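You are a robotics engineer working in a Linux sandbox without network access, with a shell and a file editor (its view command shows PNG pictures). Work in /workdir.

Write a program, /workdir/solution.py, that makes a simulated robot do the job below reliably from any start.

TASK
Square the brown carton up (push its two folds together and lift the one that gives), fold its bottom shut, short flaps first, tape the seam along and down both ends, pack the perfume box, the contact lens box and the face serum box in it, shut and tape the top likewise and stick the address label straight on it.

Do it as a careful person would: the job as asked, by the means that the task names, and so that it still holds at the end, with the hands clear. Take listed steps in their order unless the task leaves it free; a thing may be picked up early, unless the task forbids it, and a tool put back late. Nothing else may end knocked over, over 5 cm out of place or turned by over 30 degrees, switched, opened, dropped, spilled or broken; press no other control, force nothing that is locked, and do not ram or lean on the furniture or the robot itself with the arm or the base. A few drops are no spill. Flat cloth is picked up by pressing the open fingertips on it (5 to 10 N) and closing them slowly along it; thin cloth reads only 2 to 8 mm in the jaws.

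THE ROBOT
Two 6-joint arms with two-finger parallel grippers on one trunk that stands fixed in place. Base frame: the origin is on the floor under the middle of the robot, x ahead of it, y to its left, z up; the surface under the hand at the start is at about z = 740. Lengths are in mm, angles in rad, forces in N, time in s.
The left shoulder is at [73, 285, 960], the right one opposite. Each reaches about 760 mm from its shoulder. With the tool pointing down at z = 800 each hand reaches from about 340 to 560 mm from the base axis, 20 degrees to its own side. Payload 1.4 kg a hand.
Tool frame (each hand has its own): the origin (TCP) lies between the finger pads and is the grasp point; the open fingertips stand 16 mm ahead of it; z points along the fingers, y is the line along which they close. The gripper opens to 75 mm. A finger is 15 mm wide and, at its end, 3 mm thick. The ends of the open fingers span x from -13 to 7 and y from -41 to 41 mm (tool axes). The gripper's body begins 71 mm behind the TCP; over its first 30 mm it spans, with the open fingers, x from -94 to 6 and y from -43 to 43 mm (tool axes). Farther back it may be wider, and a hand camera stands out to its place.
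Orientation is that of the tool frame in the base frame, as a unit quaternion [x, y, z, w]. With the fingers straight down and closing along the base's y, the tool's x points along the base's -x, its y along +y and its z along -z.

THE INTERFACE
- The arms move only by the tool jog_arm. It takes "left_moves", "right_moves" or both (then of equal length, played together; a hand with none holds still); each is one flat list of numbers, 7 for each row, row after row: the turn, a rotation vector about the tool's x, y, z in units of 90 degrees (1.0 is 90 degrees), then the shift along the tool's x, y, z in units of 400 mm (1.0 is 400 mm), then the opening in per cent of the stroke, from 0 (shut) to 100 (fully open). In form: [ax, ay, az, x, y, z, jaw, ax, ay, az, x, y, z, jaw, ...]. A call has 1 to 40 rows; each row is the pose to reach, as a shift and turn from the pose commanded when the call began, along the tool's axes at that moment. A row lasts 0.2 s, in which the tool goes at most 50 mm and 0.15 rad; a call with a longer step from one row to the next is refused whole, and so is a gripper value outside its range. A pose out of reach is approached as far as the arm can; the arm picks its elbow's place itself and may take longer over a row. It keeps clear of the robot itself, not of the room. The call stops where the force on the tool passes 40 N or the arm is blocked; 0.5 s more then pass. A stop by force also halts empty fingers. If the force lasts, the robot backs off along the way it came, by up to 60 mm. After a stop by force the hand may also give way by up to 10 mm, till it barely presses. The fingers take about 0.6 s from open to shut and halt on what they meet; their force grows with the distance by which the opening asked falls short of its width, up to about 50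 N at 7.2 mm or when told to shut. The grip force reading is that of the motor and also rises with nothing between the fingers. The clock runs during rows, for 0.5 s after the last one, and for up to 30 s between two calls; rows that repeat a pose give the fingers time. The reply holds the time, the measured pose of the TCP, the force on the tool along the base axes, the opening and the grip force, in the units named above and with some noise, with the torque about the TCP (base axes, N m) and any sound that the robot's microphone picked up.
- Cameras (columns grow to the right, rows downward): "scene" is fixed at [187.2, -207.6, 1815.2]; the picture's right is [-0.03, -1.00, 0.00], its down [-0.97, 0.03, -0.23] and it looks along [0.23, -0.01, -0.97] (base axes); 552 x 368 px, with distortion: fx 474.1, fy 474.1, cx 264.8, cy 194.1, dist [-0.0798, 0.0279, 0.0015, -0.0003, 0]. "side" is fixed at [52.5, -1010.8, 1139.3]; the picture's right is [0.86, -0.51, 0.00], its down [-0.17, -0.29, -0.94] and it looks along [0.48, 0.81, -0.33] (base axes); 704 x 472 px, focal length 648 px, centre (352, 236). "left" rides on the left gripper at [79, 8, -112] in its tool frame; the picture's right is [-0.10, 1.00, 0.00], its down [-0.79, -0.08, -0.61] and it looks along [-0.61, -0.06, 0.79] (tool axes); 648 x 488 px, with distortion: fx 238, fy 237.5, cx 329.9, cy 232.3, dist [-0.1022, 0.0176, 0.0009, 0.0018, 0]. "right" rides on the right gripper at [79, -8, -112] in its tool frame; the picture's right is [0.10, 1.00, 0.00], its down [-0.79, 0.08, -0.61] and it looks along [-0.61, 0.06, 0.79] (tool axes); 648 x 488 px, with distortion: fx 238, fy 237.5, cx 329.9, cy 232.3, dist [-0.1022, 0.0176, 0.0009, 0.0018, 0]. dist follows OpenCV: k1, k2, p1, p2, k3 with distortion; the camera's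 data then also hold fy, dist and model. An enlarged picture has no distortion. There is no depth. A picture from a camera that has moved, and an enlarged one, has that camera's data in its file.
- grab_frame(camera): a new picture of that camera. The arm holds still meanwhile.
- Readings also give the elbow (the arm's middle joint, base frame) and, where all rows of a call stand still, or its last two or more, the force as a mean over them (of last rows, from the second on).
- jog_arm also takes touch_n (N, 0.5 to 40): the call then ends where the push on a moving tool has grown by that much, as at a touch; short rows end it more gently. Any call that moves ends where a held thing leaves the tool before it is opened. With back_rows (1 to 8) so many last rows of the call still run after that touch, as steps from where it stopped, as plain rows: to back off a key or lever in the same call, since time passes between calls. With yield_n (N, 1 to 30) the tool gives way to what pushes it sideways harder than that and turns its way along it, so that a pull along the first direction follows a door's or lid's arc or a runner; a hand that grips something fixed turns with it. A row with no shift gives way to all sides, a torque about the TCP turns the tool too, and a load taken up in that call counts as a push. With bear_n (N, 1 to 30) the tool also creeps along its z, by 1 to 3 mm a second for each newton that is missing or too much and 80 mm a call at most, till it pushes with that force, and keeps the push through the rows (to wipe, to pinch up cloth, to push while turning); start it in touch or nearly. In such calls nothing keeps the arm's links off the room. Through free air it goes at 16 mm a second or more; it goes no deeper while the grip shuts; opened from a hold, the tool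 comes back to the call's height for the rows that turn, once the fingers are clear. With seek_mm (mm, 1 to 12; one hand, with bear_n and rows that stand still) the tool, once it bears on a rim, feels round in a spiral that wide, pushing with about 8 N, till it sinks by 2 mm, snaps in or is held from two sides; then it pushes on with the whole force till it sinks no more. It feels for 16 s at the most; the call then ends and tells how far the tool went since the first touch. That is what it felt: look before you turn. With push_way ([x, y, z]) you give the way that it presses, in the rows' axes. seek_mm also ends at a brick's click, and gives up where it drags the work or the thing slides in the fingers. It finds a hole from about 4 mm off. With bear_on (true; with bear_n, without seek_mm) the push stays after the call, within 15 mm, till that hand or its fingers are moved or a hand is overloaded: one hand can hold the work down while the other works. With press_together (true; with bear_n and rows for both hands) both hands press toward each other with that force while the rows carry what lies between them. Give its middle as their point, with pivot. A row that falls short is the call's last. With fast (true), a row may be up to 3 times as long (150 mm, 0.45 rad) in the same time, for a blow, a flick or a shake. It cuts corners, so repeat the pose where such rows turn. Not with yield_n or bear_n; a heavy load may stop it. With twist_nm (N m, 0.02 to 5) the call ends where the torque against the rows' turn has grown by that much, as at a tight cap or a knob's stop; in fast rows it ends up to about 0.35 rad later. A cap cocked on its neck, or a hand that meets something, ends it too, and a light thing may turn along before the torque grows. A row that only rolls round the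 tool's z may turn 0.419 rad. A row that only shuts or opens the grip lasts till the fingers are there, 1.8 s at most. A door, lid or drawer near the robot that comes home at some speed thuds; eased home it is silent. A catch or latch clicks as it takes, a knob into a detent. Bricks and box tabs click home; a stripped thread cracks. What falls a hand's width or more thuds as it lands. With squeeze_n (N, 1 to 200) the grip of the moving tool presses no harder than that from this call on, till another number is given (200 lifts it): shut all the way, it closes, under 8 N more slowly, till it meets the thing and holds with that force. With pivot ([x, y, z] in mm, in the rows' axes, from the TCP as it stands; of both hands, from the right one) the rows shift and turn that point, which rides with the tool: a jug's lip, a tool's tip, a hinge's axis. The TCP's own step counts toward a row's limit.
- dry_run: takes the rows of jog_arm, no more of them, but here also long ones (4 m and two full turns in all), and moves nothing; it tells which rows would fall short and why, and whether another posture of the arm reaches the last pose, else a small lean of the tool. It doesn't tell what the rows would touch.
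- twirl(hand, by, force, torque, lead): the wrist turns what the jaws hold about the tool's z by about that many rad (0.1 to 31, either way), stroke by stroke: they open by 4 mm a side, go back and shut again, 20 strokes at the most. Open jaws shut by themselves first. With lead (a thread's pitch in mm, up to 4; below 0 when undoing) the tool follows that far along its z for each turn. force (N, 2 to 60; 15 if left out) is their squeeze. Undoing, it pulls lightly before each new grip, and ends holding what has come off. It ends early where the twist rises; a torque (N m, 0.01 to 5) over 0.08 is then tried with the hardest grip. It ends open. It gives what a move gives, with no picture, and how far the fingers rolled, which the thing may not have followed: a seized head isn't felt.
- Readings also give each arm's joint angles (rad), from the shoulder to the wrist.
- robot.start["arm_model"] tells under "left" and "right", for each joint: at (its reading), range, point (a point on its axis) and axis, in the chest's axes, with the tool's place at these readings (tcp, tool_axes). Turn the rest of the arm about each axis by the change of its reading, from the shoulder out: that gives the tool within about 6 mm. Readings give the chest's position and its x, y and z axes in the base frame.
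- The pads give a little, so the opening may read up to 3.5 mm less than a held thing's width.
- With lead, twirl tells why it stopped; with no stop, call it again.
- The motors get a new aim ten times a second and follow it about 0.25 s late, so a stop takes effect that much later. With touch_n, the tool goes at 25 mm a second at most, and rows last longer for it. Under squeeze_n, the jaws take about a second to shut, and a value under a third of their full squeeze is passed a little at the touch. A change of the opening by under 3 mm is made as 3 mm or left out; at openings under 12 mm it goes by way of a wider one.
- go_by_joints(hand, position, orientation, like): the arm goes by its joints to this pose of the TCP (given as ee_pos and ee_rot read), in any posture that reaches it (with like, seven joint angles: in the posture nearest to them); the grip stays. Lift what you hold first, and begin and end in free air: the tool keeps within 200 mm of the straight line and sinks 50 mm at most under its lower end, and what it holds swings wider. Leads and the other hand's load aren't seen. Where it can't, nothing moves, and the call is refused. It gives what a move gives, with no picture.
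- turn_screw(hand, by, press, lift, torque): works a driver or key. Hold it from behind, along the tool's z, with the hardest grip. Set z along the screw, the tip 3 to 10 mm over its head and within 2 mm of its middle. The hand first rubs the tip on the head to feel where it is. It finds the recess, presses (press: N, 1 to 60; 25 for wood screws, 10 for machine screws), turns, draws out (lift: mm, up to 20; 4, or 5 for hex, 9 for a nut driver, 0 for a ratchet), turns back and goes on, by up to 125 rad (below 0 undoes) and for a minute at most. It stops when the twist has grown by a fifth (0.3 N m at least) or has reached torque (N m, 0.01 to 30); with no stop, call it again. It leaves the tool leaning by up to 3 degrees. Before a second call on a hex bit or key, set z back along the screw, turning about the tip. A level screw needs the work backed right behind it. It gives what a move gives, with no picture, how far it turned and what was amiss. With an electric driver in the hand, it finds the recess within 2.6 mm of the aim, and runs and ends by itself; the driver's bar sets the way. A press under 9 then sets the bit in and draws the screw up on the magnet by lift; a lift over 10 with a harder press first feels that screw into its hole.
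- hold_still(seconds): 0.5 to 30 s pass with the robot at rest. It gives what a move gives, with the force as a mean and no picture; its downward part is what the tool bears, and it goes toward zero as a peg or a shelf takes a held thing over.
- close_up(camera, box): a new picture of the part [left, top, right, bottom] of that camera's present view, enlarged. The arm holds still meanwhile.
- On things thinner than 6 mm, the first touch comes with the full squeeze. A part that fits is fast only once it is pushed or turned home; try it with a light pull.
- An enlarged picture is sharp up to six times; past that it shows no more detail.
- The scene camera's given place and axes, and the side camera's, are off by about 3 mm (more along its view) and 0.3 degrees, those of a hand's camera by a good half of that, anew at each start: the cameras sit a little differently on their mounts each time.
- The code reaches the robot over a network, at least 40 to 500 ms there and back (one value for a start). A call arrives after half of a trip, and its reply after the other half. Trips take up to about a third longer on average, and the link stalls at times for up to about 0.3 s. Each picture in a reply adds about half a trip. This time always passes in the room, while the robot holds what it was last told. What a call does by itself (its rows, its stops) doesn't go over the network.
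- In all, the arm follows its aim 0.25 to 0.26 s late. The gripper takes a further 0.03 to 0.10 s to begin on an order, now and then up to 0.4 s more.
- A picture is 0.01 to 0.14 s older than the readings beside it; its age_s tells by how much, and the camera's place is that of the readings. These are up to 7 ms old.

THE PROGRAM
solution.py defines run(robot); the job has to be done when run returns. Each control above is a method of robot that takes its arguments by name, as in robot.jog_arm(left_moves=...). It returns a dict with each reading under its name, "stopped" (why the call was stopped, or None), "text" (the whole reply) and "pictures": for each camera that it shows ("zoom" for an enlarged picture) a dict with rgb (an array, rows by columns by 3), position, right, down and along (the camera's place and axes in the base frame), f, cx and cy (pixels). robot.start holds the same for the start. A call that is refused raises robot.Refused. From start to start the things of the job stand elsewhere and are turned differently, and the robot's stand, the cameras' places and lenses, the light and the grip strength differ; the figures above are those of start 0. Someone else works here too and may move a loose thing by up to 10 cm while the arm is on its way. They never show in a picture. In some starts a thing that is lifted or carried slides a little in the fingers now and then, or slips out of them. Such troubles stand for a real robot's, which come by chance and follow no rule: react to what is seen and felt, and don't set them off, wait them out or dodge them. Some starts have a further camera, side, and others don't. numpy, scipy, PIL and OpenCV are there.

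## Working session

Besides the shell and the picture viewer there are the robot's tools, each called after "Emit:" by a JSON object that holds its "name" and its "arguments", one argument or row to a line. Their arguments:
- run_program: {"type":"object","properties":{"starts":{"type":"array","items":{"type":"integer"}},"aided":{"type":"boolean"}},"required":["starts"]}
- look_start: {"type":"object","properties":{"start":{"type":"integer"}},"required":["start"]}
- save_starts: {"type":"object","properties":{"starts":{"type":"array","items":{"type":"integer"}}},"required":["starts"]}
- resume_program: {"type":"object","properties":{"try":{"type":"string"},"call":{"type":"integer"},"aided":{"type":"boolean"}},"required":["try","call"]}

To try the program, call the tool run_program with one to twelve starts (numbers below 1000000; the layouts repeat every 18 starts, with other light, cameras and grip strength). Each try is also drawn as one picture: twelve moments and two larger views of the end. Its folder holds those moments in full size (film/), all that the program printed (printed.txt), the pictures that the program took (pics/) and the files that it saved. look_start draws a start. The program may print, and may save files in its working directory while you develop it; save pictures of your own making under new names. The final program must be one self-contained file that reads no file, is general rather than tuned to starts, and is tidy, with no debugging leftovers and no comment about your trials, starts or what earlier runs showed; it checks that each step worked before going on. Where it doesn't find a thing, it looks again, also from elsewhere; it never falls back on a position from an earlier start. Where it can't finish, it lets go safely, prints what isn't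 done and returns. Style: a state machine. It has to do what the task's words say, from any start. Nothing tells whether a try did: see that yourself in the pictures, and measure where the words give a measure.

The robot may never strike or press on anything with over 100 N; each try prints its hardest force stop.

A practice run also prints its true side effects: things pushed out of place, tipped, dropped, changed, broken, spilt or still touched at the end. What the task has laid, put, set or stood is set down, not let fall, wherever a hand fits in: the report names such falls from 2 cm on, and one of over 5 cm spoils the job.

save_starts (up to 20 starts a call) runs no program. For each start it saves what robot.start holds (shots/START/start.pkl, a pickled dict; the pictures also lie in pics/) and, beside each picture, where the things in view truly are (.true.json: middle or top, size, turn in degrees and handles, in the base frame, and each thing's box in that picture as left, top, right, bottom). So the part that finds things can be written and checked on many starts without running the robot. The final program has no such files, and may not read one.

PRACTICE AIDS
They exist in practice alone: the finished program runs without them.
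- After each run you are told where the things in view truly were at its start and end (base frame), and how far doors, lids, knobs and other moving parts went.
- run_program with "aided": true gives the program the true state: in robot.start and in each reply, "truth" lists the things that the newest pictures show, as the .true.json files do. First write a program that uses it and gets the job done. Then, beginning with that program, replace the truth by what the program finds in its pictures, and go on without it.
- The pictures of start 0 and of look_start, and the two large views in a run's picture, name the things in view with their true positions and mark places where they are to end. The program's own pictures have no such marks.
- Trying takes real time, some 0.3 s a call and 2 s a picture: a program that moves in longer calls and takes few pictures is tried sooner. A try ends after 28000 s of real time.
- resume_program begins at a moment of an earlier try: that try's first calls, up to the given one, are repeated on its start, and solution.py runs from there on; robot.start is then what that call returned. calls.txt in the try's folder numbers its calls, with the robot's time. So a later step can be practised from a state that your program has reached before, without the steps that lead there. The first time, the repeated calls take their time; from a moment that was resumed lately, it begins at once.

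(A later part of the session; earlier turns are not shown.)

View /tmp/a.png

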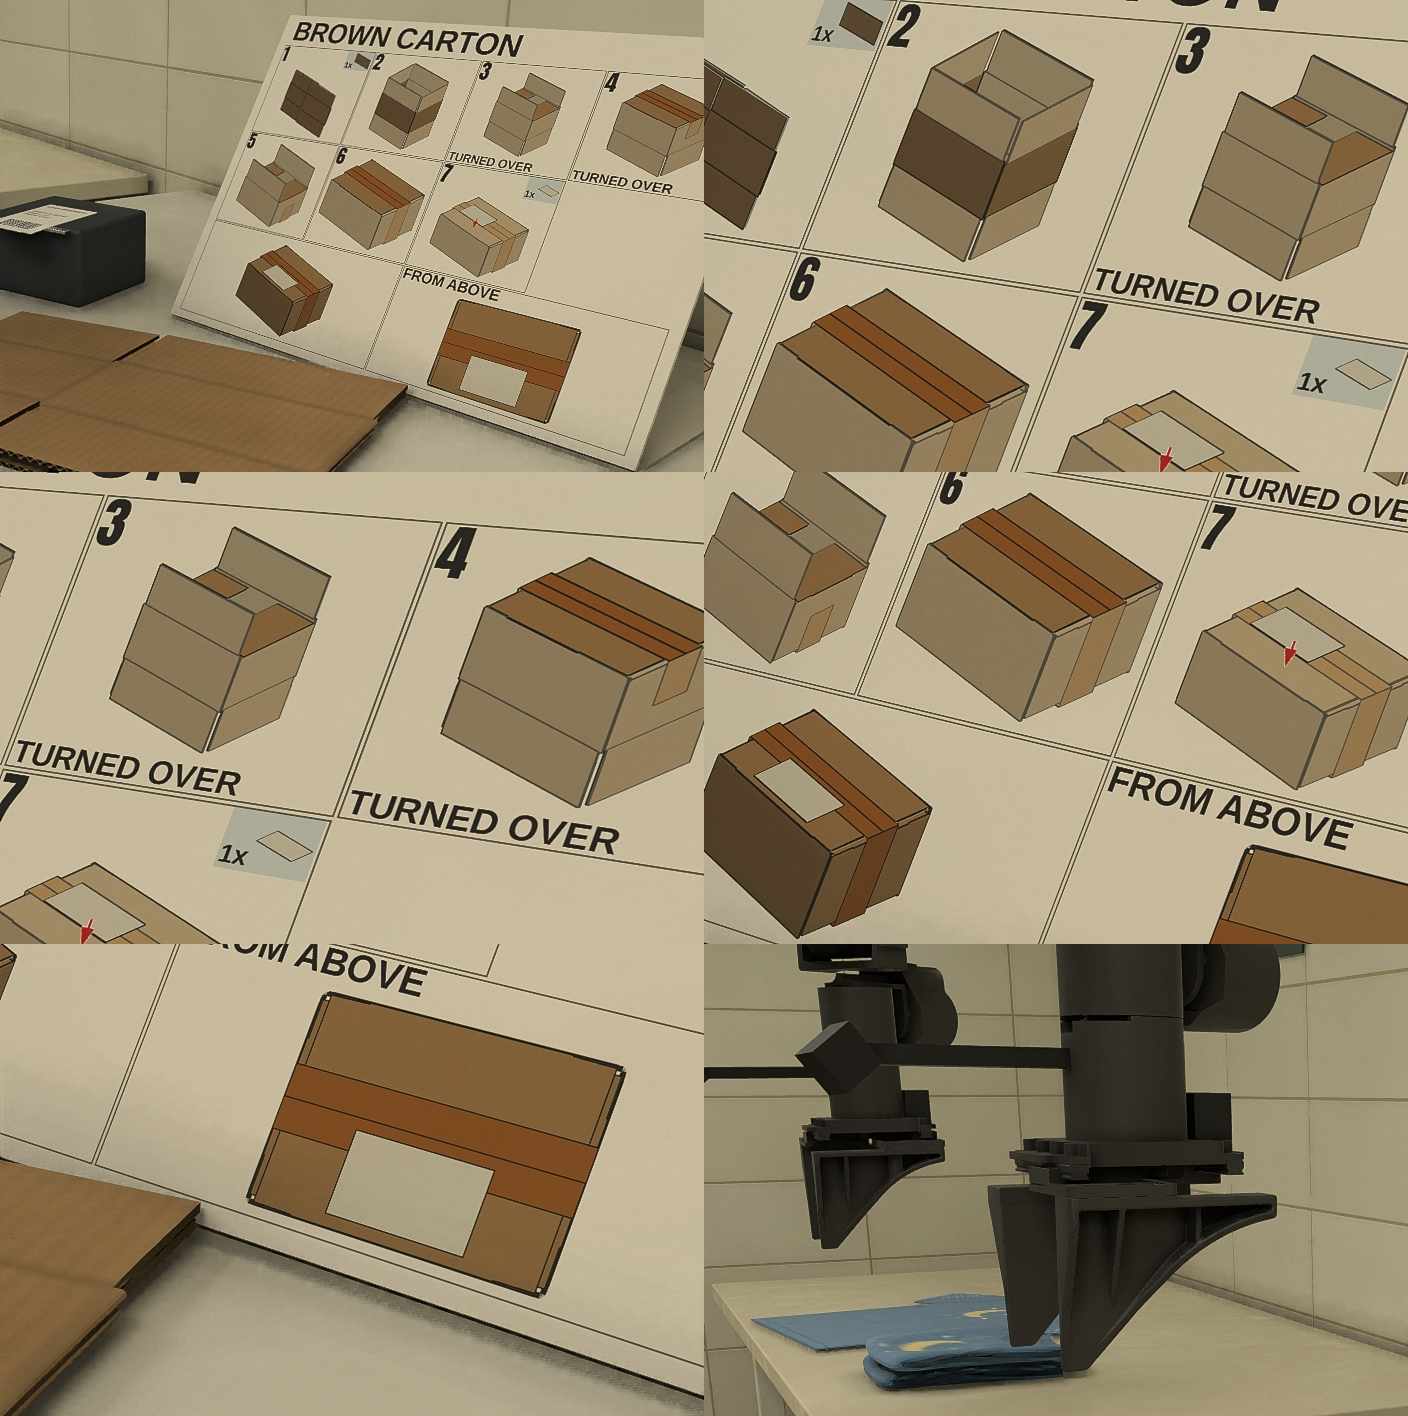

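View /tmp/b.png

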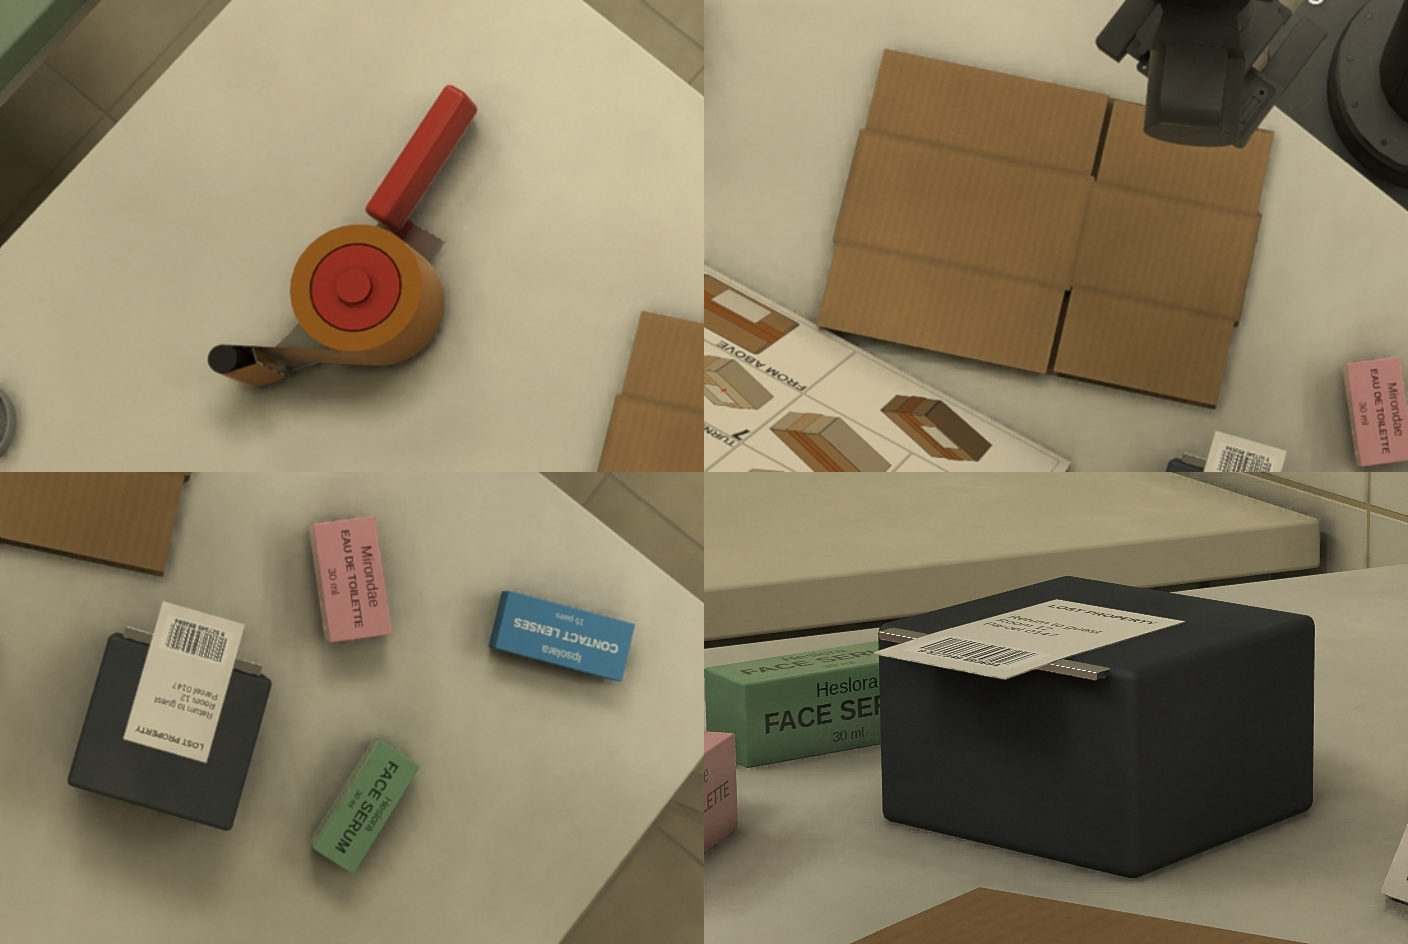

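```bash
cd /workdir; cat > solution.py <<'EOF'
import numpy as np, cv2, time, pickle
def run(robot):
    def cu(cam,box,name):
        r=robot.close_up(camera=cam,box=box)
        p=r['pictures']
        for k in p:
            cv2.imwrite(name+'.png',p[k]['rgb'][:,:,::-1])
        return r
    cu('side',[290,330,570,450],'g0')
    cu('side',[470,365,570,445],'g1')
    cu('side',[360,365,460,445],'g2')
    cu('scene',[20,230,110,310],'g3')
    cu('scene',[25,270,75,310],'g4')
    r=cu('scene',[0,165,160,310],'g5')
    print([t['name'] for t in r['truth']])
    print(r.keys())
    r=robot.grab_frame(camera='scene')
    print([t['name'] for t in r['truth']])
    r=robot.jog_arm(left_moves=[0,0,0,0,0,0,100])
    print(r.keys(),r['text'],r['pictures'].keys(),[t['name'] for t in r['truth']])
    r=robot.dry_run(left_moves=[0,0,0,-2,0,0,100])
    print(r)
    r=robot.hold_still(seconds=0.5)
    print(r.keys(),r['text'])
EOF
```

```text
(no output)
```

Emit:
{"name": "run_program", "arguments": {
  "starts": [2],
  "aided": true
}}

```text
start 2: the program ran to its end; ended at 4 s after 10 calls; force stops 0; side effects: none; picture: runs/003_start2/film.png
truly, at the start (base frame, mm): brown carton middle [487.0, -170.0, 742.0], turned -74.0 degrees; perfume box middle [297.0, -29.0, 758.0], turned -116.0 degrees; brown carton inside top [445.0, -182.0, 818.0], turned -74.0 degrees; contact lens box middle [491.0, 220.0, 753.0], turned -151.0 degrees; face serum box middle [327.0, 208.0, 757.0], turned 24.0 degrees; address label middle [548.0, 67.0, 815.0], turned -116.0 degrees; brown carton left bottom flap middle [397.0, -164.0, 748.0], turned to 0.0 degrees (shut 90.0, open 0.0); brown carton front bottom flap middle [402.0, -194.0, 742.0], turned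 to 0.0 degrees (shut 90.0, open 0.0); brown carton left wall middle [479.0, -141.0, 748.0], turned to 2.0 degrees (shut 90.0, open 0.0); brown carton back bottom flap middle [444.0, -339.0, 751.0], turned to 0.0 degrees (shut 90.0, open 0.0); brown carton right bottom flap middle [456.0, -366.0, 744.0], turned to -0.0 degrees (shut 90.0, open 0.0); brown carton back wall middle [529.0, -314.0, 751.0], turned to 178.0 degrees (shut 90.0, open 0.0); brown carton left top flap middle [561.0, -117.0, 748.0], turned to 0.0 degrees (shut 90.0, open 0.0); brown carton right wall middle [537.0, -343.0, 744.0], turned to 2.0 degrees (shut 90.0, open 0.0); brown carton front top flap middle [573.0, -145.0, 742.0], turned to 0.0 degrees (shut 90.0, open 0.0); brown carton back top flap middle [614.0, -289.0, 751.0], turned to 0.0 degrees (shut 90.0, open 0.0)
truly, at the end (base frame, mm): brown carton middle [487.0, -170.0, 742.0], turned -74.0 degrees; perfume box middle [297.0, -29.0, 758.0], turned -116.0 degrees; brown carton inside top [445.0, -182.0, 818.0], turned -74.0 degrees; contact lens box middle [491.0, 220.0, 753.0], turned -151.0 degrees; face serum box middle [327.0, 208.0, 757.0], turned 24.0 degrees; address label middle [548.0, 67.0, 815.0], turned -116.0 degrees; brown carton left bottom flap middle [397.0, -164.0, 748.0], turned to 0.0 degrees (shut 90.0, open 0.0); brown carton front bottom flap middle [402.0, -194.0, 742.0], turned to 0.0 degrees (shut 90.0, open 0.0); brown carton left wall middle [479.0, -141.0, 748.0], turned to 2.0 degrees (shut 90.0, open 0.0); brown carton back bottom flap middle [444.0, -339.0, 751.0], turned to 0.0 degrees (shut 90.0, open 0.0); brown carton right bottom flap middle [456.0, -366.0, 744.0], turned to -0.0 degrees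 (shut 90.0, open 0.0); brown carton back wall middle [529.0, -314.0, 751.0], turned to 178.0 degrees (shut 90.0, open 0.0); brown carton left top flap middle [561.0, -117.0, 748.0], turned to 0.0 degrees (shut 90.0, open 0.0); brown carton right wall middle [537.0, -343.0, 744.0], turned to 2.0 degrees (shut 90.0, open 0.0); brown carton front top flap middle [573.0, -145.0, 742.0], turned to 0.0 degrees (shut 90.0, open 0.0); brown carton back top flap middle [614.0, -289.0, 751.0], turned to 0.0 degrees (shut 90.0, open 0.0)
truly, parts that move: brown carton left bottom flap turns from 90 (shut) to 0 (open) degrees: 0 at the start, 0 to 0 on the way, 0 at the end; brown carton front bottom flap turns from 90 (shut) to 0 (open) degrees: 0 at the start, 0 to 0 on the way, 0 at the end; brown carton left wall turns from 90 (shut) to 0 (open) degrees: 2 at the start, 2 to 2 on the way, 2 at the end; brown carton back bottom flap turns from 90 (shut) to 0 (open) degrees: 0 at the start, 0 to 0 on the way, 0 at the end; brown carton right bottom flap turns from 90 (shut) to 0 (open) degrees: -0 at the start, -0 to -0 on the way, -0 at the end; brown carton back wall turns from 90 (shut) to 0 (open) degrees: 178 at the start, 178 to 178 on the way, 178 at the end; brown carton left top flap turns from 90 (shut) to 0 (open) degrees: 0 at the start, 0 to 0 on the way, 0 at the end; brown carton right wall turns from 90 (shut) to 0 (open) degrees: 2 at the start, 2 to 2 on the way, 2 at the end
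: 'brown carton right bottom flap', 'centre': [456.0, -366.0, 744.0], 'handles': [[421.0, -352.0, 744.0]], 'moves': 'turns', 'axis': [-0.28, 0.96, -0.03], 'pivot': [492.0, -356.0, 744.0], 'now': -0.0, 'shut_open': [90.0, 0.0]}, {'name': 'brown carton back wall', 'centre': [529.0, -314.0, 751.0], 'moves': 'turns', 'axis': [-0.96, -0.28, 0.0], 'pivot': [558.0, -415.0, 749.0], 'now': 178.0, 'shut_open': [90.0, 0.0]}, {'name': 'brown carton left top flap', 'centre': [561.0, -117.0, 748.0], 'handles': [[589.0, -109.0, 748.0]], 'moves': 'turns', 'axis': [-0.28, 0.96, -0.03], 'pivot': [524.0, -128.0, 748.0], 'now': 0.0, 'shut_open': [90.0, 0.0]}, {'name': 'brown carton right wall', 'centre': [537.0, -343.0, 744.0], 'moves': 'turns', 'axis': [-0.96, -0.28, 0.0], 'pivot': [517.0, -271.0, 743.0], 'now': 2.0, 'shut_open': [90.0, 0.0]}, {'name': 'brown carton front top flap', 'centre': [573.0, -145.0, 742.0], 'handles': [[601.0, -137.0, 742.0]], 'moves': 'turns', 'axis': [0.28, -0.96, 0.0], 'pivot': [536.0, -156.0, 742.0], 'now': 0.0, 'shut_open': [90.0, 0.0]}, {'name': 'brown carton back top flap', 'centre': [614.0, -289.0, 751.0], 'handles': [[643.0, -281.0, 751.0]], 'moves': 'turns', 'axis': [-0.28, 0.96, 0.0], 'pivot': [578.0, -300.0, 751.0], 'now': 0.0, 'shut_open': [90.0, 0.0]}], 'pictures': {}}
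dict_keys(['stopped', 'text', 'time', 'left_ee_pos', 'left_ee_rot', 'left_wrist_force', 'left_mean force', 'left_torque', 'left_finger_gap', 'left_grasp_force', 'left_joint angles', 'left_elbow', 'right_ee_pos', 'right_ee_rot', 'right_wrist_force', 'right_mean force', 'right_torque', 'right_finger_gap', 'right_grasp_force', 'right_joint angles', 'right_elbow', 'chest position', 'chest axes', 'truth', 'pictures']) time: 3.5
left_ee_pos: [260.9, 79.6, 1016.2]
left_ee_rot: [0.003, 1.0, -0.003, 0.0]
left_wrist_force: [-0.6, -0.2, -0.8]
left_mean force: [-0.13, -0.02, 0.21]
left_torque: [-0.03, 0.02, 0.03]
left_finger_gap: 75.1
left_grasp_force: 0.1
left_joint angles: [0.731, 0.229, 0.0, 1.426, 1.484, 1.566, 0.726]
left_elbow: [118.9, 247.0, 1217.0]
right_ee_pos: [335.6, -208.1, 955.8]
right_ee_rot: [-0.002, 1.0, 0.003, 0.002]
right_wrist_force: [0.9, -0.2, 0.3]
right_mean force: [0.19, 0.16, 0.34]
right_torque: [0.0, -0.02, 0.0]
right_finger_gap: 75.1
right_grasp_force: 0.0
right_joint angles: [0.278, 0.23, 0.0, 1.665, 1.243, 1.566, 0.274]
right_elbow: [137.2, -277.9, 1217.0]
chest position: [-0.0, -0.1, 959.9]
chest axes: [[1.0, 0.0, 0.0], [0.0, 1.0, 0.0], [0.0, 0.0, 1.0]]
```

```bash
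cd /workdir/runs/003_start2; cut -c1-400 printed.txt | head -50 | grep -v "^left_\|^right_\|^chest"; python3 -c "
import cv2,numpy as np
n=['g0','g1','g2','g3','g4','g5']
im=[cv2.resize(cv2.imread(a+'.png'),(704,472)) for a in n]
cv2.imwrite('/tmp/a.png',np.vstack([np.hstack(im[i:i+2]) for i in (0,2,4)]))
print(cv2.imread('film.png').shape, cv2.imread('film/'+__import__('os').listdir('film')[0]).shape)
"
```

```text
['brown carton', 'perfume box', 'brown carton inside', 'contact lens box', 'face serum box', 'address label', 'brown carton left bottom flap', 'brown carton front bottom flap', 'brown carton left wall', 'brown carton back bottom flap', 'brown carton right bottom flap', 'brown carton back wall', 'brown carton left top flap', 'brown carton right wall', 'brown carton front top flap', 'brown carton ba
dict_keys(['stopped', 'text', '2.49 times; it has an f, cx and cy of its own', 'truth', 'pictures'])
['brown carton', 'perfume box', 'brown carton inside', 'contact lens box', 'face serum box', 'address label', 'brown carton left bottom flap', 'brown carton front bottom flap', 'brown carton left wall', 'brown carton back bottom flap', 'brown carton right bottom flap', 'brown carton back wall', 'brown carton left top flap', 'brown carton right wall', 'brown carton front top flap', 'brown carton ba
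dict_keys(['stopped', 'text', 'time', 'left_ee_pos', 'left_ee_rot', 'left_wrist_force', 'left_mean force', 'left_torque', 'left_finger_gap', 'left_grasp_force', 'left_joint angles', 'left_elbow', 'right_ee_pos', 'right_ee_rot', 'right_wrist_force', 'right_mean force', 'right_torque', 'right_finger_gap', 'right_grasp_force', 'right_joint angles', 'right_elbow', "left joints allow a turn about the t
left joints allow a turn about the tool's z of: [2.967, -1.222]
{'stopped': None, 'text': 'left hand would fall short: row 1 (row 1: joint 4 at its end (1 is at the shoulder); short by 748.0 mm and 0.0 rad; no clear posture reaches the last pose from here)', 'left hand would fall short': 'row 1 (row 1: joint 4 at its end (1 is at the shoulder); short by 748.0 mm and 0.0 rad; no clear posture reaches the last pose from here)', 'truth': [{'name': 'brown carton',
dict_keys(['stopped', 'text', 'time', 'left_ee_pos', 'left_ee_rot', 'left_wrist_force', 'left_mean force', 'left_torque', 'left_finger_gap', 'left_grasp_force', 'left_joint angles', 'left_elbow', 'right_ee_pos', 'right_ee_rot', 'right_wrist_force', 'right_mean force', 'right_torque', 'right_finger_gap', 'right_grasp_force', 'right_joint angles', 'right_elbow', 'chest position', 'chest axes', 'trut
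(1000, 1280, 3) (400, 640, 3)
```

View /tmp/a.png

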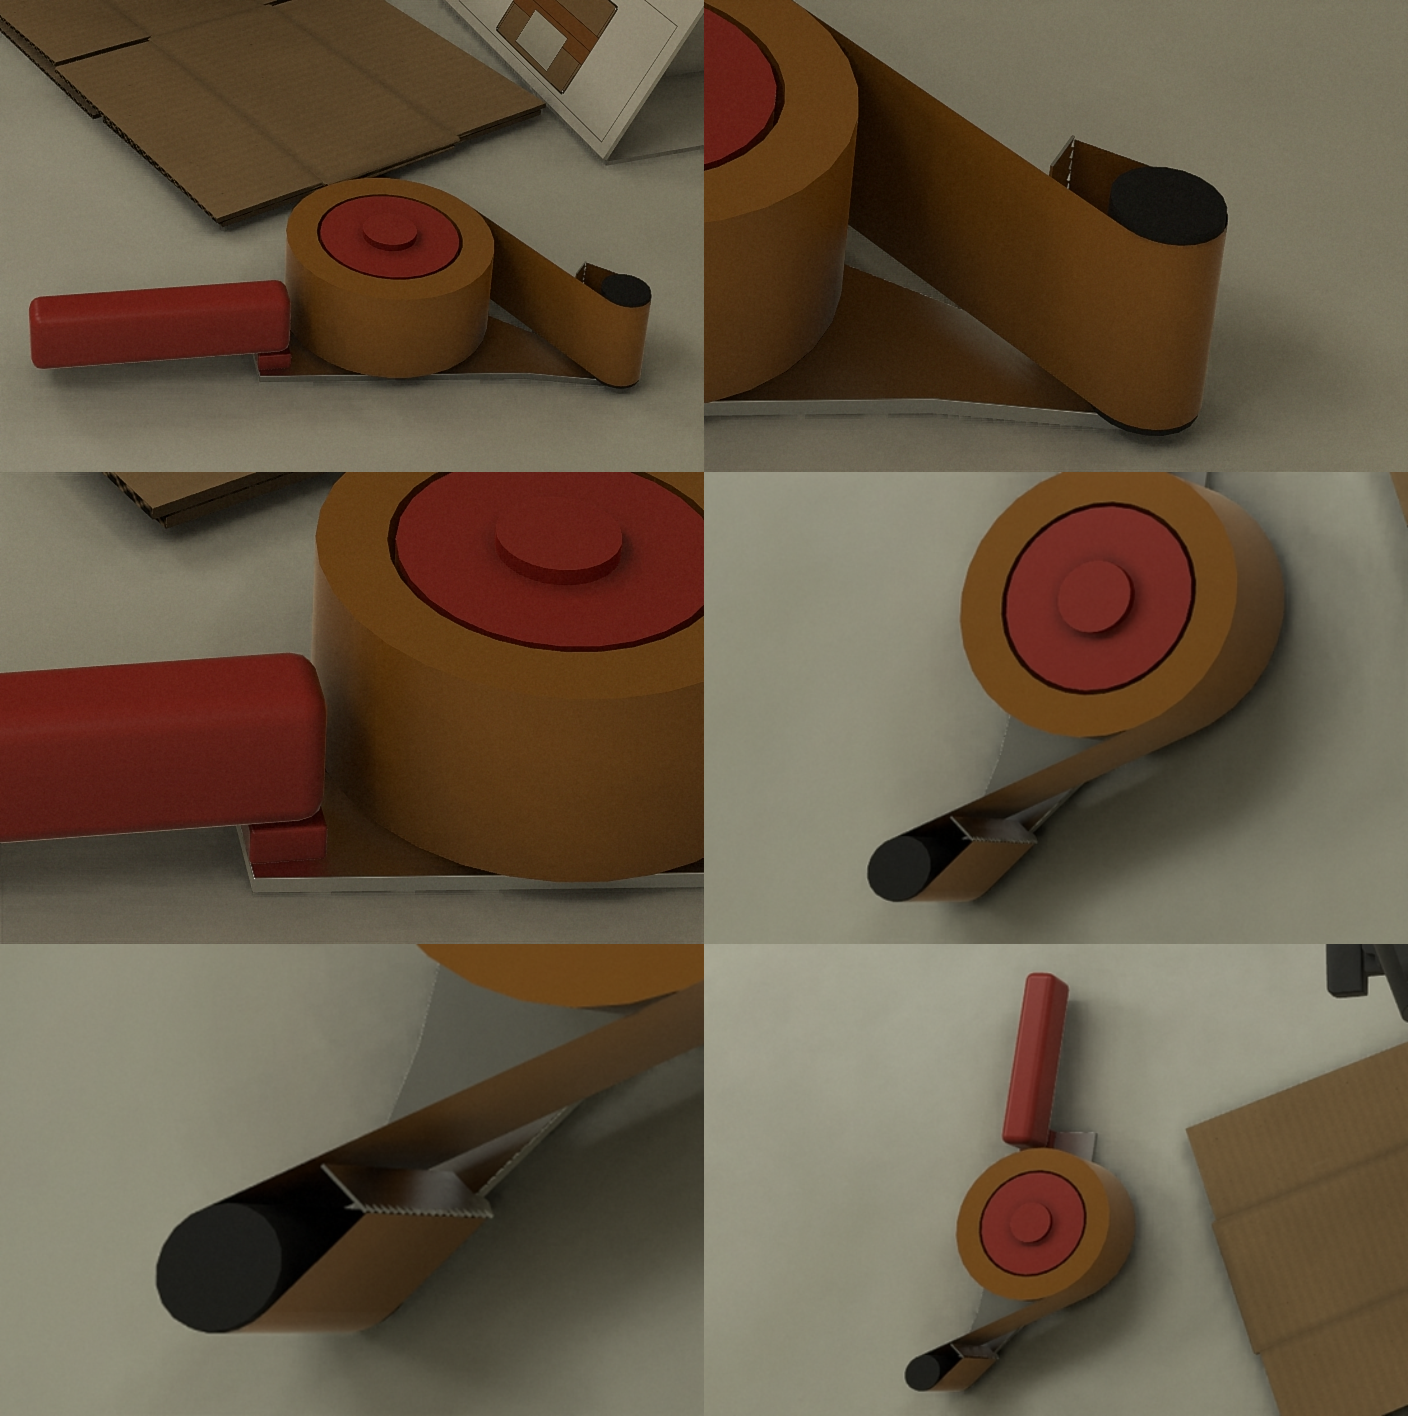

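View /workdir/runs/003_start2/film.png

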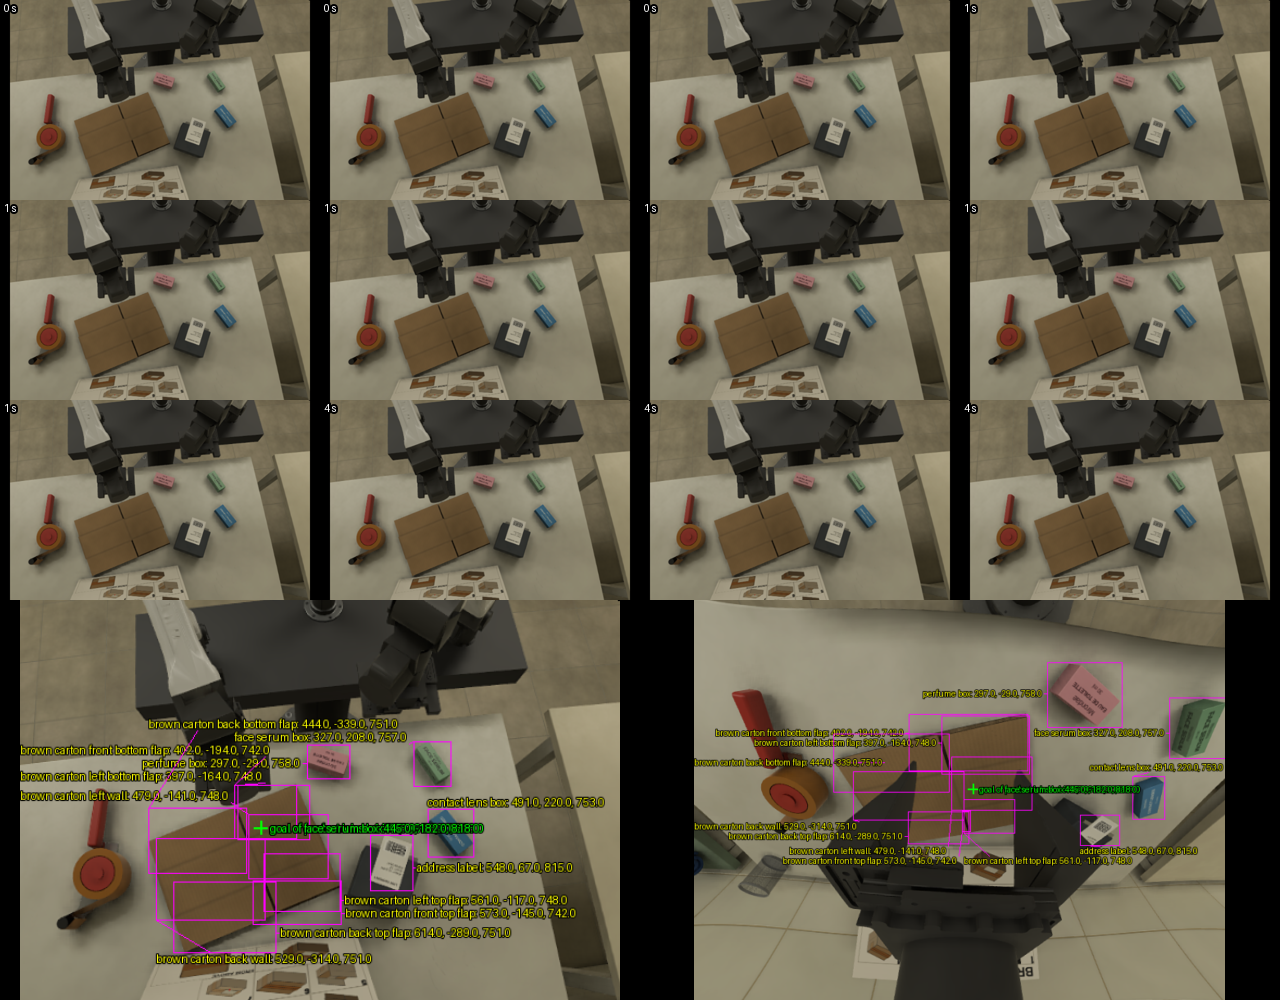

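```bash
mkdir -p /workdir/dev && cd /workdir
cat > dev/kin.py <<'EOF'
import numpy as np
from scipy.spatial.transform import Rotation as Rot
def unit(v):
    v=np.asarray(v,float); return v/np.linalg.norm(v)
def rot(axis,a): return Rot.from_rotvec(unit(axis)*a).as_matrix()
def pose(R,p):
    T=np.eye(4);T[:3,:3]=R;T[:3,3]=p;return T
def frame(z,x):
    z=unit(z);x=np.asarray(x,float);x=unit(x-z*(x@z));return np.column_stack([x,np.cross(z,x),z])
EOF
python3 -c "
import pickle,numpy as np
np.set_printoptions(precision=2,suppress=True)
for i in (0,3,7,11):
  s=pickle.load(open(f'shots/{i}/start.pkl','rb'))
  for h in ('left','right'):
    m=s['arm_model'][h];P=np.array(m['point']);A=np.array(m['axis']);q=np.array(m['at']);ax=np.array(m['tool_axes']);t=np.array(m['tcp'])
    z=ax[2];x=ax[0]
    n=A[1];r=np.cross(n,[0,0,1])
    def pl(p): return np.array([(p-P[0])@r,p[2],(p-P[0])@n])
    s1,e,w=pl(P[1]),pl(P[3]),pl(P[4])
    W=P[6]+z*((P[5]-P[6])@z)
    Wp=pl(W)
    a1=np.arctan2(*(e-s1)[:2]);a2=np.arctan2(*(w-e)[:2]);a3=np.arctan2(*(Wp-w)[:2])
    print(h,s1,np.linalg.norm(e-s1).round(1),np.linalg.norm(w-e).round(1),np.linalg.norm(Wp-w).round(1),ax@(t-W),'%.4f %.4f %.4f %.4f'%(np.arctan2(r[1],r[0])-q[0]*A[0][2],a1-q[1],a2-a1-q[3],a3-a2-q[4]),A[5]@r,A[6]@z)
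"
```

```text
left [20.01  0.   -0.07] 264.0 252.2 74.0 [ 44.01  -0.05 166.31] 0.0001 -0.0002 -0.2399 0.2402 0.99999217 -1.00004825
right [20.02  0.    0.05] 264.0 252.2 74.0 [ 44.01  -0.01 166.3 ] -0.0000 -0.0001 -0.2403 -6.0427 -0.9999268 1.00000626
left [20.01  0.   -0.09] 264.0 252.2 74.0 [ 43.97  -0.01 166.28] 0.0001 -0.0001 -0.2399 0.2406 0.9999613000000002 -0.9999148600000001
right [20.  0.  0.] 264.0 252.2 74.1 [ 43.99  -0.   166.3 ] -0.0000 -0.0000 -0.2402 0.2396 -0.99989201 1.00009412
left [20.02  0.    0.02] 264.0 252.2 74.0 [ 43.94   0.03 166.38] -0.0000 0.0000 -0.2403 0.2405 0.99993218 -0.9999050500000001
right [20.01  0.    0.06] 264.0 252.2 74.1 [ 43.99  -0.01 166.22] 0.0001 0.0000 -0.2402 0.2407 -1.00001801 1.00004625
left [20.02  0.    0.01] 264.0 252.3 74.0 [ 44.04   0.02 166.3 ] 0.0000 -0.0002 -0.2399 0.2397 0.9999911699999999 -1.00008497
right [19.99  0.    0.04] 264.0 252.2 74.0 [ 44.04   0.02 166.33] 0.0000 -0.0001 -0.2401 0.2393 -0.99994191 1.00005125
```

```bash
cd /workdir && cat > dev/kin.py <<'EOF'
import numpy as np
import cv2
from scipy.optimize import least_squares
from scipy.spatial.transform import Rotation as Rot

# ---------------------------------------------------------------- geometry

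X, Y, Z = np.eye(3)
DEG = np.pi / 180
LEFT, RIGHT = "left", "right"


def vec(*a):
    return np.array(a, float)


def unit(v):
    v = np.asarray(v, float)
    return v / np.linalg.norm(v)


def wrap(a):
    return (a + np.pi) % (2 * np.pi) - np.pi


def rot(axis, angle):
    return cv2.Rodrigues(unit(axis) * angle)[0]


def rotvec(R):
    return Rot.from_matrix(R).as_rotvec()


def pose(R, p):
    T = np.eye(4)
    T[:3, :3], T[:3, 3] = R, p
    return T


def inv(T):
    return pose(T[:3, :3].T, -T[:3, :3].T @ T[:3, 3])


def apply(T, p):
    return np.asarray(p, float) @ T[:3, :3].T + T[:3, 3]


def shifted(T, d):
    return pose(T[:3, :3], T[:3, 3] + d)


def turned(T, axis, angle, about):
    R = rot(axis, angle)
    return pose(R @ T[:3, :3], about + R @ (T[:3, 3] - about))


def frame(z, x):
    """Axes with the given z, and x as near to the given one as can be."""
    z = unit(z)
    x = unit(x - z * np.dot(x, z))
    return np.column_stack([x, np.cross(z, x), z])


def blend(A, B, s):
    R = A[:3, :3] @ cv2.Rodrigues(rotvec(A[:3, :3].T @ B[:3, :3]) * s)[0]
    return pose(R, A[:3, 3] + s * (B[:3, 3] - A[:3, 3]))


def apart(A, B):
    """Distance and angle between two poses."""
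    c = (np.trace(A[:3, :3].T @ B[:3, :3]) - 1) / 2
    return np.linalg.norm(A[:3, 3] - B[:3, 3]), np.arccos(np.clip(c, -1, 1))


# ---------------------------------------------------------------- arm model

SIDE = {LEFT: 1.0, RIGHT: -1.0}
MOUNT = {LEFT: vec(60, 300, 960), RIGHT: vec(60, -300, 960)}
SHOULDER, UPPER, FORE, WRIST, HAND, OFFSET, BEND = 20.0, 264.0, 252.2, 74.0, 166.3, 44.0, 0.2402
Q_LOW = vec(-2.583, -1.536, 0.035, -1.536, 0.035, -2.059)
Q_HIGH = vec(3.019, 2.059, 3.054, 1.536, 3.107, 2.059)


def chain(hand, q):
    """Tool pose, joint points and joint axes at the six joint angles q."""
    s = SIDE[hand]
    radial = vec(np.cos(q[0]), -s * np.sin(q[0]), 0)
    normal = vec(-radial[1], radial[0], 0)

    def way(a):
        return radial * np.sin(a) + Z * np.cos(a)

    p1 = MOUNT[hand] + SHOULDER * radial
    p2 = p1 + UPPER * way(q[1])
    p3 = p2 + FORE * way(q[1] + q[2] - BEND)
    pitch = q[1] + q[2] + q[3]
    p4 = p3 + WRIST * way(pitch)
    back = way(pitch + np.pi / 2)
    z = way(pitch) * np.sin(q[4]) + s * normal * np.cos(q[4])
    side = vec(z[1] * back[2] - z[2] * back[1], z[2] * back[0] - z[0] * back[2], z[0] * back[1] - z[1] * back[0])
    x = back * np.cos(q[5]) - s * side * np.sin(q[5])
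    y = side * np.cos(q[5]) + s * back * np.sin(q[5])
    T = pose(np.column_stack([x, y, z]), p4 + HAND * z + OFFSET * x)
    return T, np.array([MOUNT[hand], p1, p2, p3, p4, p4]), np.array([-s * Z, normal, normal, normal, -s * back, -s * z])


def solve(hand, T):
    """Joint angles for a tool pose (elbow up), and how far they are from their ends (rad; below 0: out of reach)."""
    s = SIDE[hand]
    x, z = T[:3, 0], T[:3, 2]
    w = T[:3, 3] - HAND * z - OFFSET * x - MOUNT[hand]
    yaw = np.arctan2(w[1], w[0])
    radial = vec(np.cos(yaw), np.sin(yaw), 0)
    normal = vec(-radial[1], radial[0], 0)
    pitch = np.arctan2(z @ radial, z[2]) % (2 * np.pi)
    r = w @ radial - SHOULDER - WRIST * np.sin(pitch)
    h = w[2] - WRIST * np.cos(pitch)
    c = (r * r + h * h - UPPER ** 2 - FORE ** 2) / (2 * UPPER * FORE)
    elbow = np.arccos(np.clip(c, -1, 1))
    q1 = np.arctan2(r, h) - np.arctan2(FORE * np.sin(elbow), UPPER + FORE * np.cos(elbow))
    q2 = elbow + BEND
    back = radial * np.cos(pitch) - Z * np.sin(pitch)
    q5 = np.arctan2(s * (T[:3, 1] @ back), x @ back)
    q = vec(-s * yaw, q1, q2, wrap(pitch - q1 - q2), np.arccos(np.clip(s * (z @ normal), -1, 1)), q5)
    stretch = elbow - 0.3 if c < 1 else -0.3 - (c - 1)
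    return q, min(np.min(q - Q_LOW), np.min(Q_HIGH - q), stretch)
EOF
cat > /tmp/t.py <<'EOF'
import sys;sys.path.insert(0,'/workdir/dev')
from kin import *
import pickle
np.set_printoptions(precision=3,suppress=True)
for i in (0,3,7):
  s=pickle.load(open(f'shots/{i}/start.pkl','rb'))
  for h in ('left','right'):
    m=s['arm_model'][h];q=np.delete(m['at'],2)
    T,P,A=chain(h,q)
    print(T[:3,3]-m['tcp']-960*Z,np.abs(T[:3,:3].T-m['tool_axes']).max(),np.abs(A-np.delete(m['axis'],2,0)).max(),solve(h,T)[0]-q)
q=vec(.3,.5,1.5,.4,1.0,.7)
for h in ('left','right'):
    T,P,A=chain(h,q)
    for j in range(6):
        dq=np.zeros(6);dq[j]=1e-5
        T2=chain(h,q+dq)[0]
        print(h,j,np.abs(rotvec(T2[:3,:3]@T[:3,:3].T)/1e-5-A[j]).max().round(3),end=';')
    print(solve(h,T))
EOF
python3 /tmp/t.py
```

```text
[-1.202 -0.976  0.312] 0.007218124679533906 0.007218124679533906 [ 0.  0.  0. -0.  0. -0.]
[-0.073 -0.847 -0.004] 0.004942610232702786 0.004942610232702786 [-0.  0.  0.  0.  0. -0.]
[ 1.694 -1.984 -0.444] 0.011978547426073103 0.011932329965178717 [ 0. -0. -0.  0.  0.  0.]
[ 1.257 -2.062 -0.316] 0.012061287225246806 0.01202729623491769 [ 0. -0.  0. -0.  0.  0.]
[-0.495 -1.367  0.192] 0.008233950085516974 0.008233950085516974 [-0.  0. -0.  0.  0. -0.]
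[-1.096  1.145  0.284] 0.0068903208042287245 0.0068903208042287245 [ 0.  0. -0. -0.  0.  0.]
left 0 0.0;left 1 0.0;left 2 0.0;left 3 0.0;left 4 1.409;left 5 0.0;(array([0.3, 0.5, 1.5, 0.4, 1. , 0.7]), np.float64(0.9598000000000002))
right 0 0.0;right 1 0.0;right 2 0.0;right 3 0.0;right 4 1.409;right 5 0.0;(array([0.3, 0.5, 1.5, 0.4, 1. , 0.7]), np.float64(0.9598000000000002))
```

```bash
cd /workdir && sed -i 's/z = way(pitch) \* np.sin(q\[4\]) + s \* normal/z = way(pitch) * np.sin(q[4]) - s * normal/; s/np.arccos(np.clip(s \* (z @ normal), -1, 1))/np.arccos(np.clip(-s * (z @ normal), -1, 1))/' dev/kin.py && python3 /tmp/t.py; python3 -c "
import cv2,pickle
s=pickle.load(open('shots/7/start.pkl','rb'))
import numpy as np
cv2.imwrite('/tmp/a.png',np.hstack([s['pictures'][k]['rgb'][:,:,::-1] for k in ('left','right')]))"
```

```text
[-0.006  0.037 -0.003] 4.112416792256823e-05 5.265660758457802e-05 [ 0.  0.  0. -0.  0.  0.]
[-0.031 -0.035 -0.016] 6.0116327503340235e-05 5.662329935536212e-05 [-0.  0. -0.  0.  0. -0.]
[-0.001  0.004  0.001] 0.00010240629113793004 0.00010240629113793004 [ 0. -0.  0. -0.  0.  0.]
[-0.055 -0.076  0.029] 9.999401411724725e-05 7.441484597652676e-05 [ 0. -0.  0. -0.  0.  0.]
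[-0.014  0.002  0.068] 0.00013531740007052644 0.00013531740007052644 [-0. -0. -0.  0.  0. -0.]
[-0.002  0.022 -0.004] 0.0001352291446816034 0.0001352291446816034 [ 0.  0. -0. -0.  0.  0.]
left 0 0.0;left 1 0.0;left 2 0.0;left 3 0.0;left 4 0.0;left 5 0.0;(array([0.3, 0.5, 1.5, 0.4, 1. , 0.7]), np.float64(0.9598000000000002))
right 0 0.0;right 1 0.0;right 2 0.0;right 3 0.0;right 4 0.0;right 5 0.0;(array([0.3, 0.5, 1.5, 0.4, 1. , 0.7]), np.float64(0.9598000000000002))
```

View /tmp/a.png

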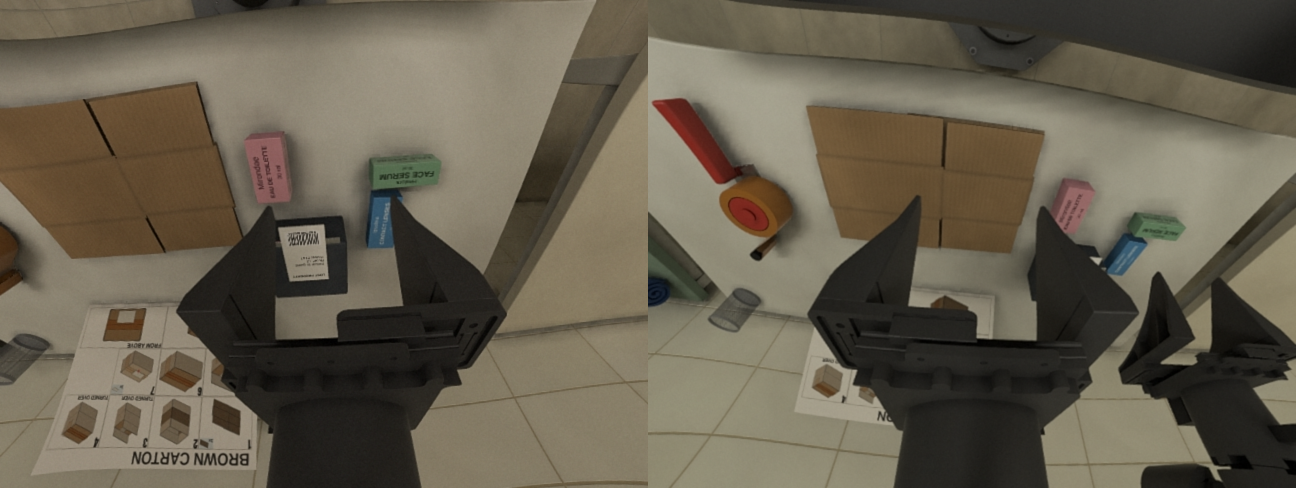

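```bash
cd /workdir && cat > dev/rig0.py <<'EOF'
import pickle, time
np.set_printoptions(precision=1,suppress=True,linewidth=200)
def down(yaw=0.,pitch=0.,roll=0.):
    """tool down; yaw about base z; pitch>0 leans fingers outward (toward tool -x)"""
    return rot(Z,yaw*DEG)@rot(Y,-pitch*DEG)@rot(X,roll*DEG)@np.diag([-1.,1,-1])
class Rig:
    def __init__(s,robot):
        s.r=robot; s.last=robot.start; s.log=[]
        s.cmd={h:s.meas(h) for h in (LEFT,RIGHT)}
        s.jaw={h:100. for h in (LEFT,RIGHT)}
        s.n=0
    def meas(s,h): return pose(Rot.from_quat(s.last[h+'_ee_rot']).as_matrix(),s.last[h+'_ee_pos'])
    def q(s,h): return np.delete(s.last[h+'_joint angles'],2)
    def F(s,h): return np.array(s.last.get(h+'_mean force',s.last[h+'_wrist_force']))
    def show(s,tag,hs=(LEFT,RIGHT)):
        for h in hs:
            M=s.meas(h);C=s.cmd[h]
            print(f"{tag} t={s.last['time']} {h[0]} p",M[:3,3],'dp',M[:3,3]-C[:3,3],'dr',rotvec(M[:3,:3]@C[:3,:3].T)/DEG,'F',s.F(h),'gap',s.last[h+'_finger_gap'],s.last[h+'_grasp_force'],s.last['stopped'] or '')
    def goj(s,h,T):
        s.last=s.r.go_by_joints(hand=h,position=T[:3,3].tolist(),orientation=Rot.from_matrix(T[:3,:3]).as_quat().tolist())
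        s.cmd[h]=T
    def rows(s,paths,jaws=None,**kw):
        n=max(len(p) for p in paths.values())
        for i in range(0,n,40):
            a={}
            for h,p in paths.items():
                p=list(p)+[p[-1]]*(n-len(p))
                j=s.jaw[h] if not jaws or h not in jaws else jaws[h]
                m=[]
                for T in p[i:i+40]:
                    D=inv(s.cmd[h])@T
                    m+=list(rotvec(D[:3,:3])/(np.pi/2))+list(D[:3,3]/400)+[j]
                a[h+'_moves']=[float(v) for v in m]
            s.last=s.r.jog_arm(**a,**kw)
            for h,p in paths.items():
                s.cmd[h]=(list(p)+[p[-1]]*n)[min(i+39,n-1)]
                if jaws and h in jaws: s.jaw[h]=jaws[h]
            if s.last['stopped']:
                print('STOP',s.last['stopped'])
                return False
        return True
    def move(s,left=None,right=None,v=35.,w=0.12,jaws=None,**kw):
        ways={h:(p if isinstance(p,list) else [p]) for h,p in ((LEFT,left),(RIGHT,right)) if p is not None}
        k=max(len(p) for p in ways.values())
        cur={h:s.cmd[h] for h in ways};paths={h:[] for h in ways}
        for i in range(k):
            tg={h:p[min(i,len(p)-1)] for h,p in ways.items()}
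            n=max(1,int(np.ceil(max(max(apart(cur[h],tg[h])[0]/v,apart(cur[h],tg[h])[1]/w) for h in ways))))
            for h in ways:
                paths[h]+=[blend(cur[h],tg[h],(j+1)/n) for j in range(n)]
                cur[h]=tg[h]
        for h in ways:
            m=min(solve(h,T)[1] for T in paths[h])
            if m<0: print('REACH',h,m)
        return s.rows(paths,jaws,**kw)
    def grip(s,h,j,n=1,**kw): return s.rows({h:[s.cmd[h]]*n},{h:j},**kw)
    def pic(s,cam,name=None,box=None):
        r=s.r.close_up(camera=cam,box=[int(b) for b in box]) if box is not None else s.r.grab_frame(camera=cam)
        p=list(r['pictures'].values())[0]
        s.truth={t['name'].replace('brown carton','c'):t for t in r.get('truth',[])}
        if name: cv2.imwrite(name+'.png',p['rgb'][:,:,::-1])
        return p
    def angles(s,tag=''):
        T={t['name'].replace('brown carton','c'):t for t in s.last.get('truth',[])}
        c=T.get('c',{})
        print(tag,'carton',c.get('centre'),c.get('yaw'),c.get('tilt'),{''.join(w[:2] if w in('back','bottom') else w[0] for w in k.split()[1:]):t['now'] for k,t in T.items() if 'now' in t})
EOF
cat > dev/exp.py <<'EOF'
def run(robot):
    g=Rig(robot)
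    g.show('start')
    data=[]
    data.append(dict(scene=g.pic('scene'),truth=g.truth))
    P={RIGHT:[((400,-200,900),0,0,0),((400,-200,820),30,0,0),((450,-100,880),70,0,0),((330,-250,880),-40,10,0),((380,-150,900),0,25,0),((380,-150,900),0,-20,0),((380,-150,900),10,0,25),((380,-150,900),10,0,-25),((400,-250,830),70,45,0),((400,-200,900),0,0,0),((400,-300,1000),0,0,0)],
       LEFT:[((400,0,900),0,0,0),((380,-20,820),-30,0,0),((380,-50,880),-70,10,0),((330,0,880),30,10,0),((380,-50,900),0,25,0),((330,0,900),0,-20,0),((380,0,900),-10,0,25),((350,20,900),-10,0,-25),((400,-20,830),-70,45,0),((400,0,900),0,0,0)]}
    g.goj(LEFT,pose(down(),(350,300,1000)));g.show('goj',[LEFT])
    print(g.last['text'][-300:])
    for h in (RIGHT,LEFT):
        for i,(p,a,b,c) in enumerate(P[h]):
            T=pose(down(a,b,c),p)
            if i==0: g.goj(h,T)
            else: g.move(**{h:T})
            g.show(str(i),[h]); 
            g.last=robot.hold_still(seconds=0.5)
            g.show(str(i)+'h',[h])
            data.append(dict(hand=h,cmd=T,meas=g.meas(h),q=g.q(h),pic=g.pic(h)))
    pickle.dump(data,open('data.pkl','wb'))
EOF
cat > mk.sh <<'EOF'
#!/bin/bash
cd /workdir; cat dev/kin.py dev/rig0.py ${1:-dev/exp.py} > solution.py; python3 -m py_compile solution.py
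EOF
chmod +x mk.sh; ./mk.sh
```

```text
(no output)
```

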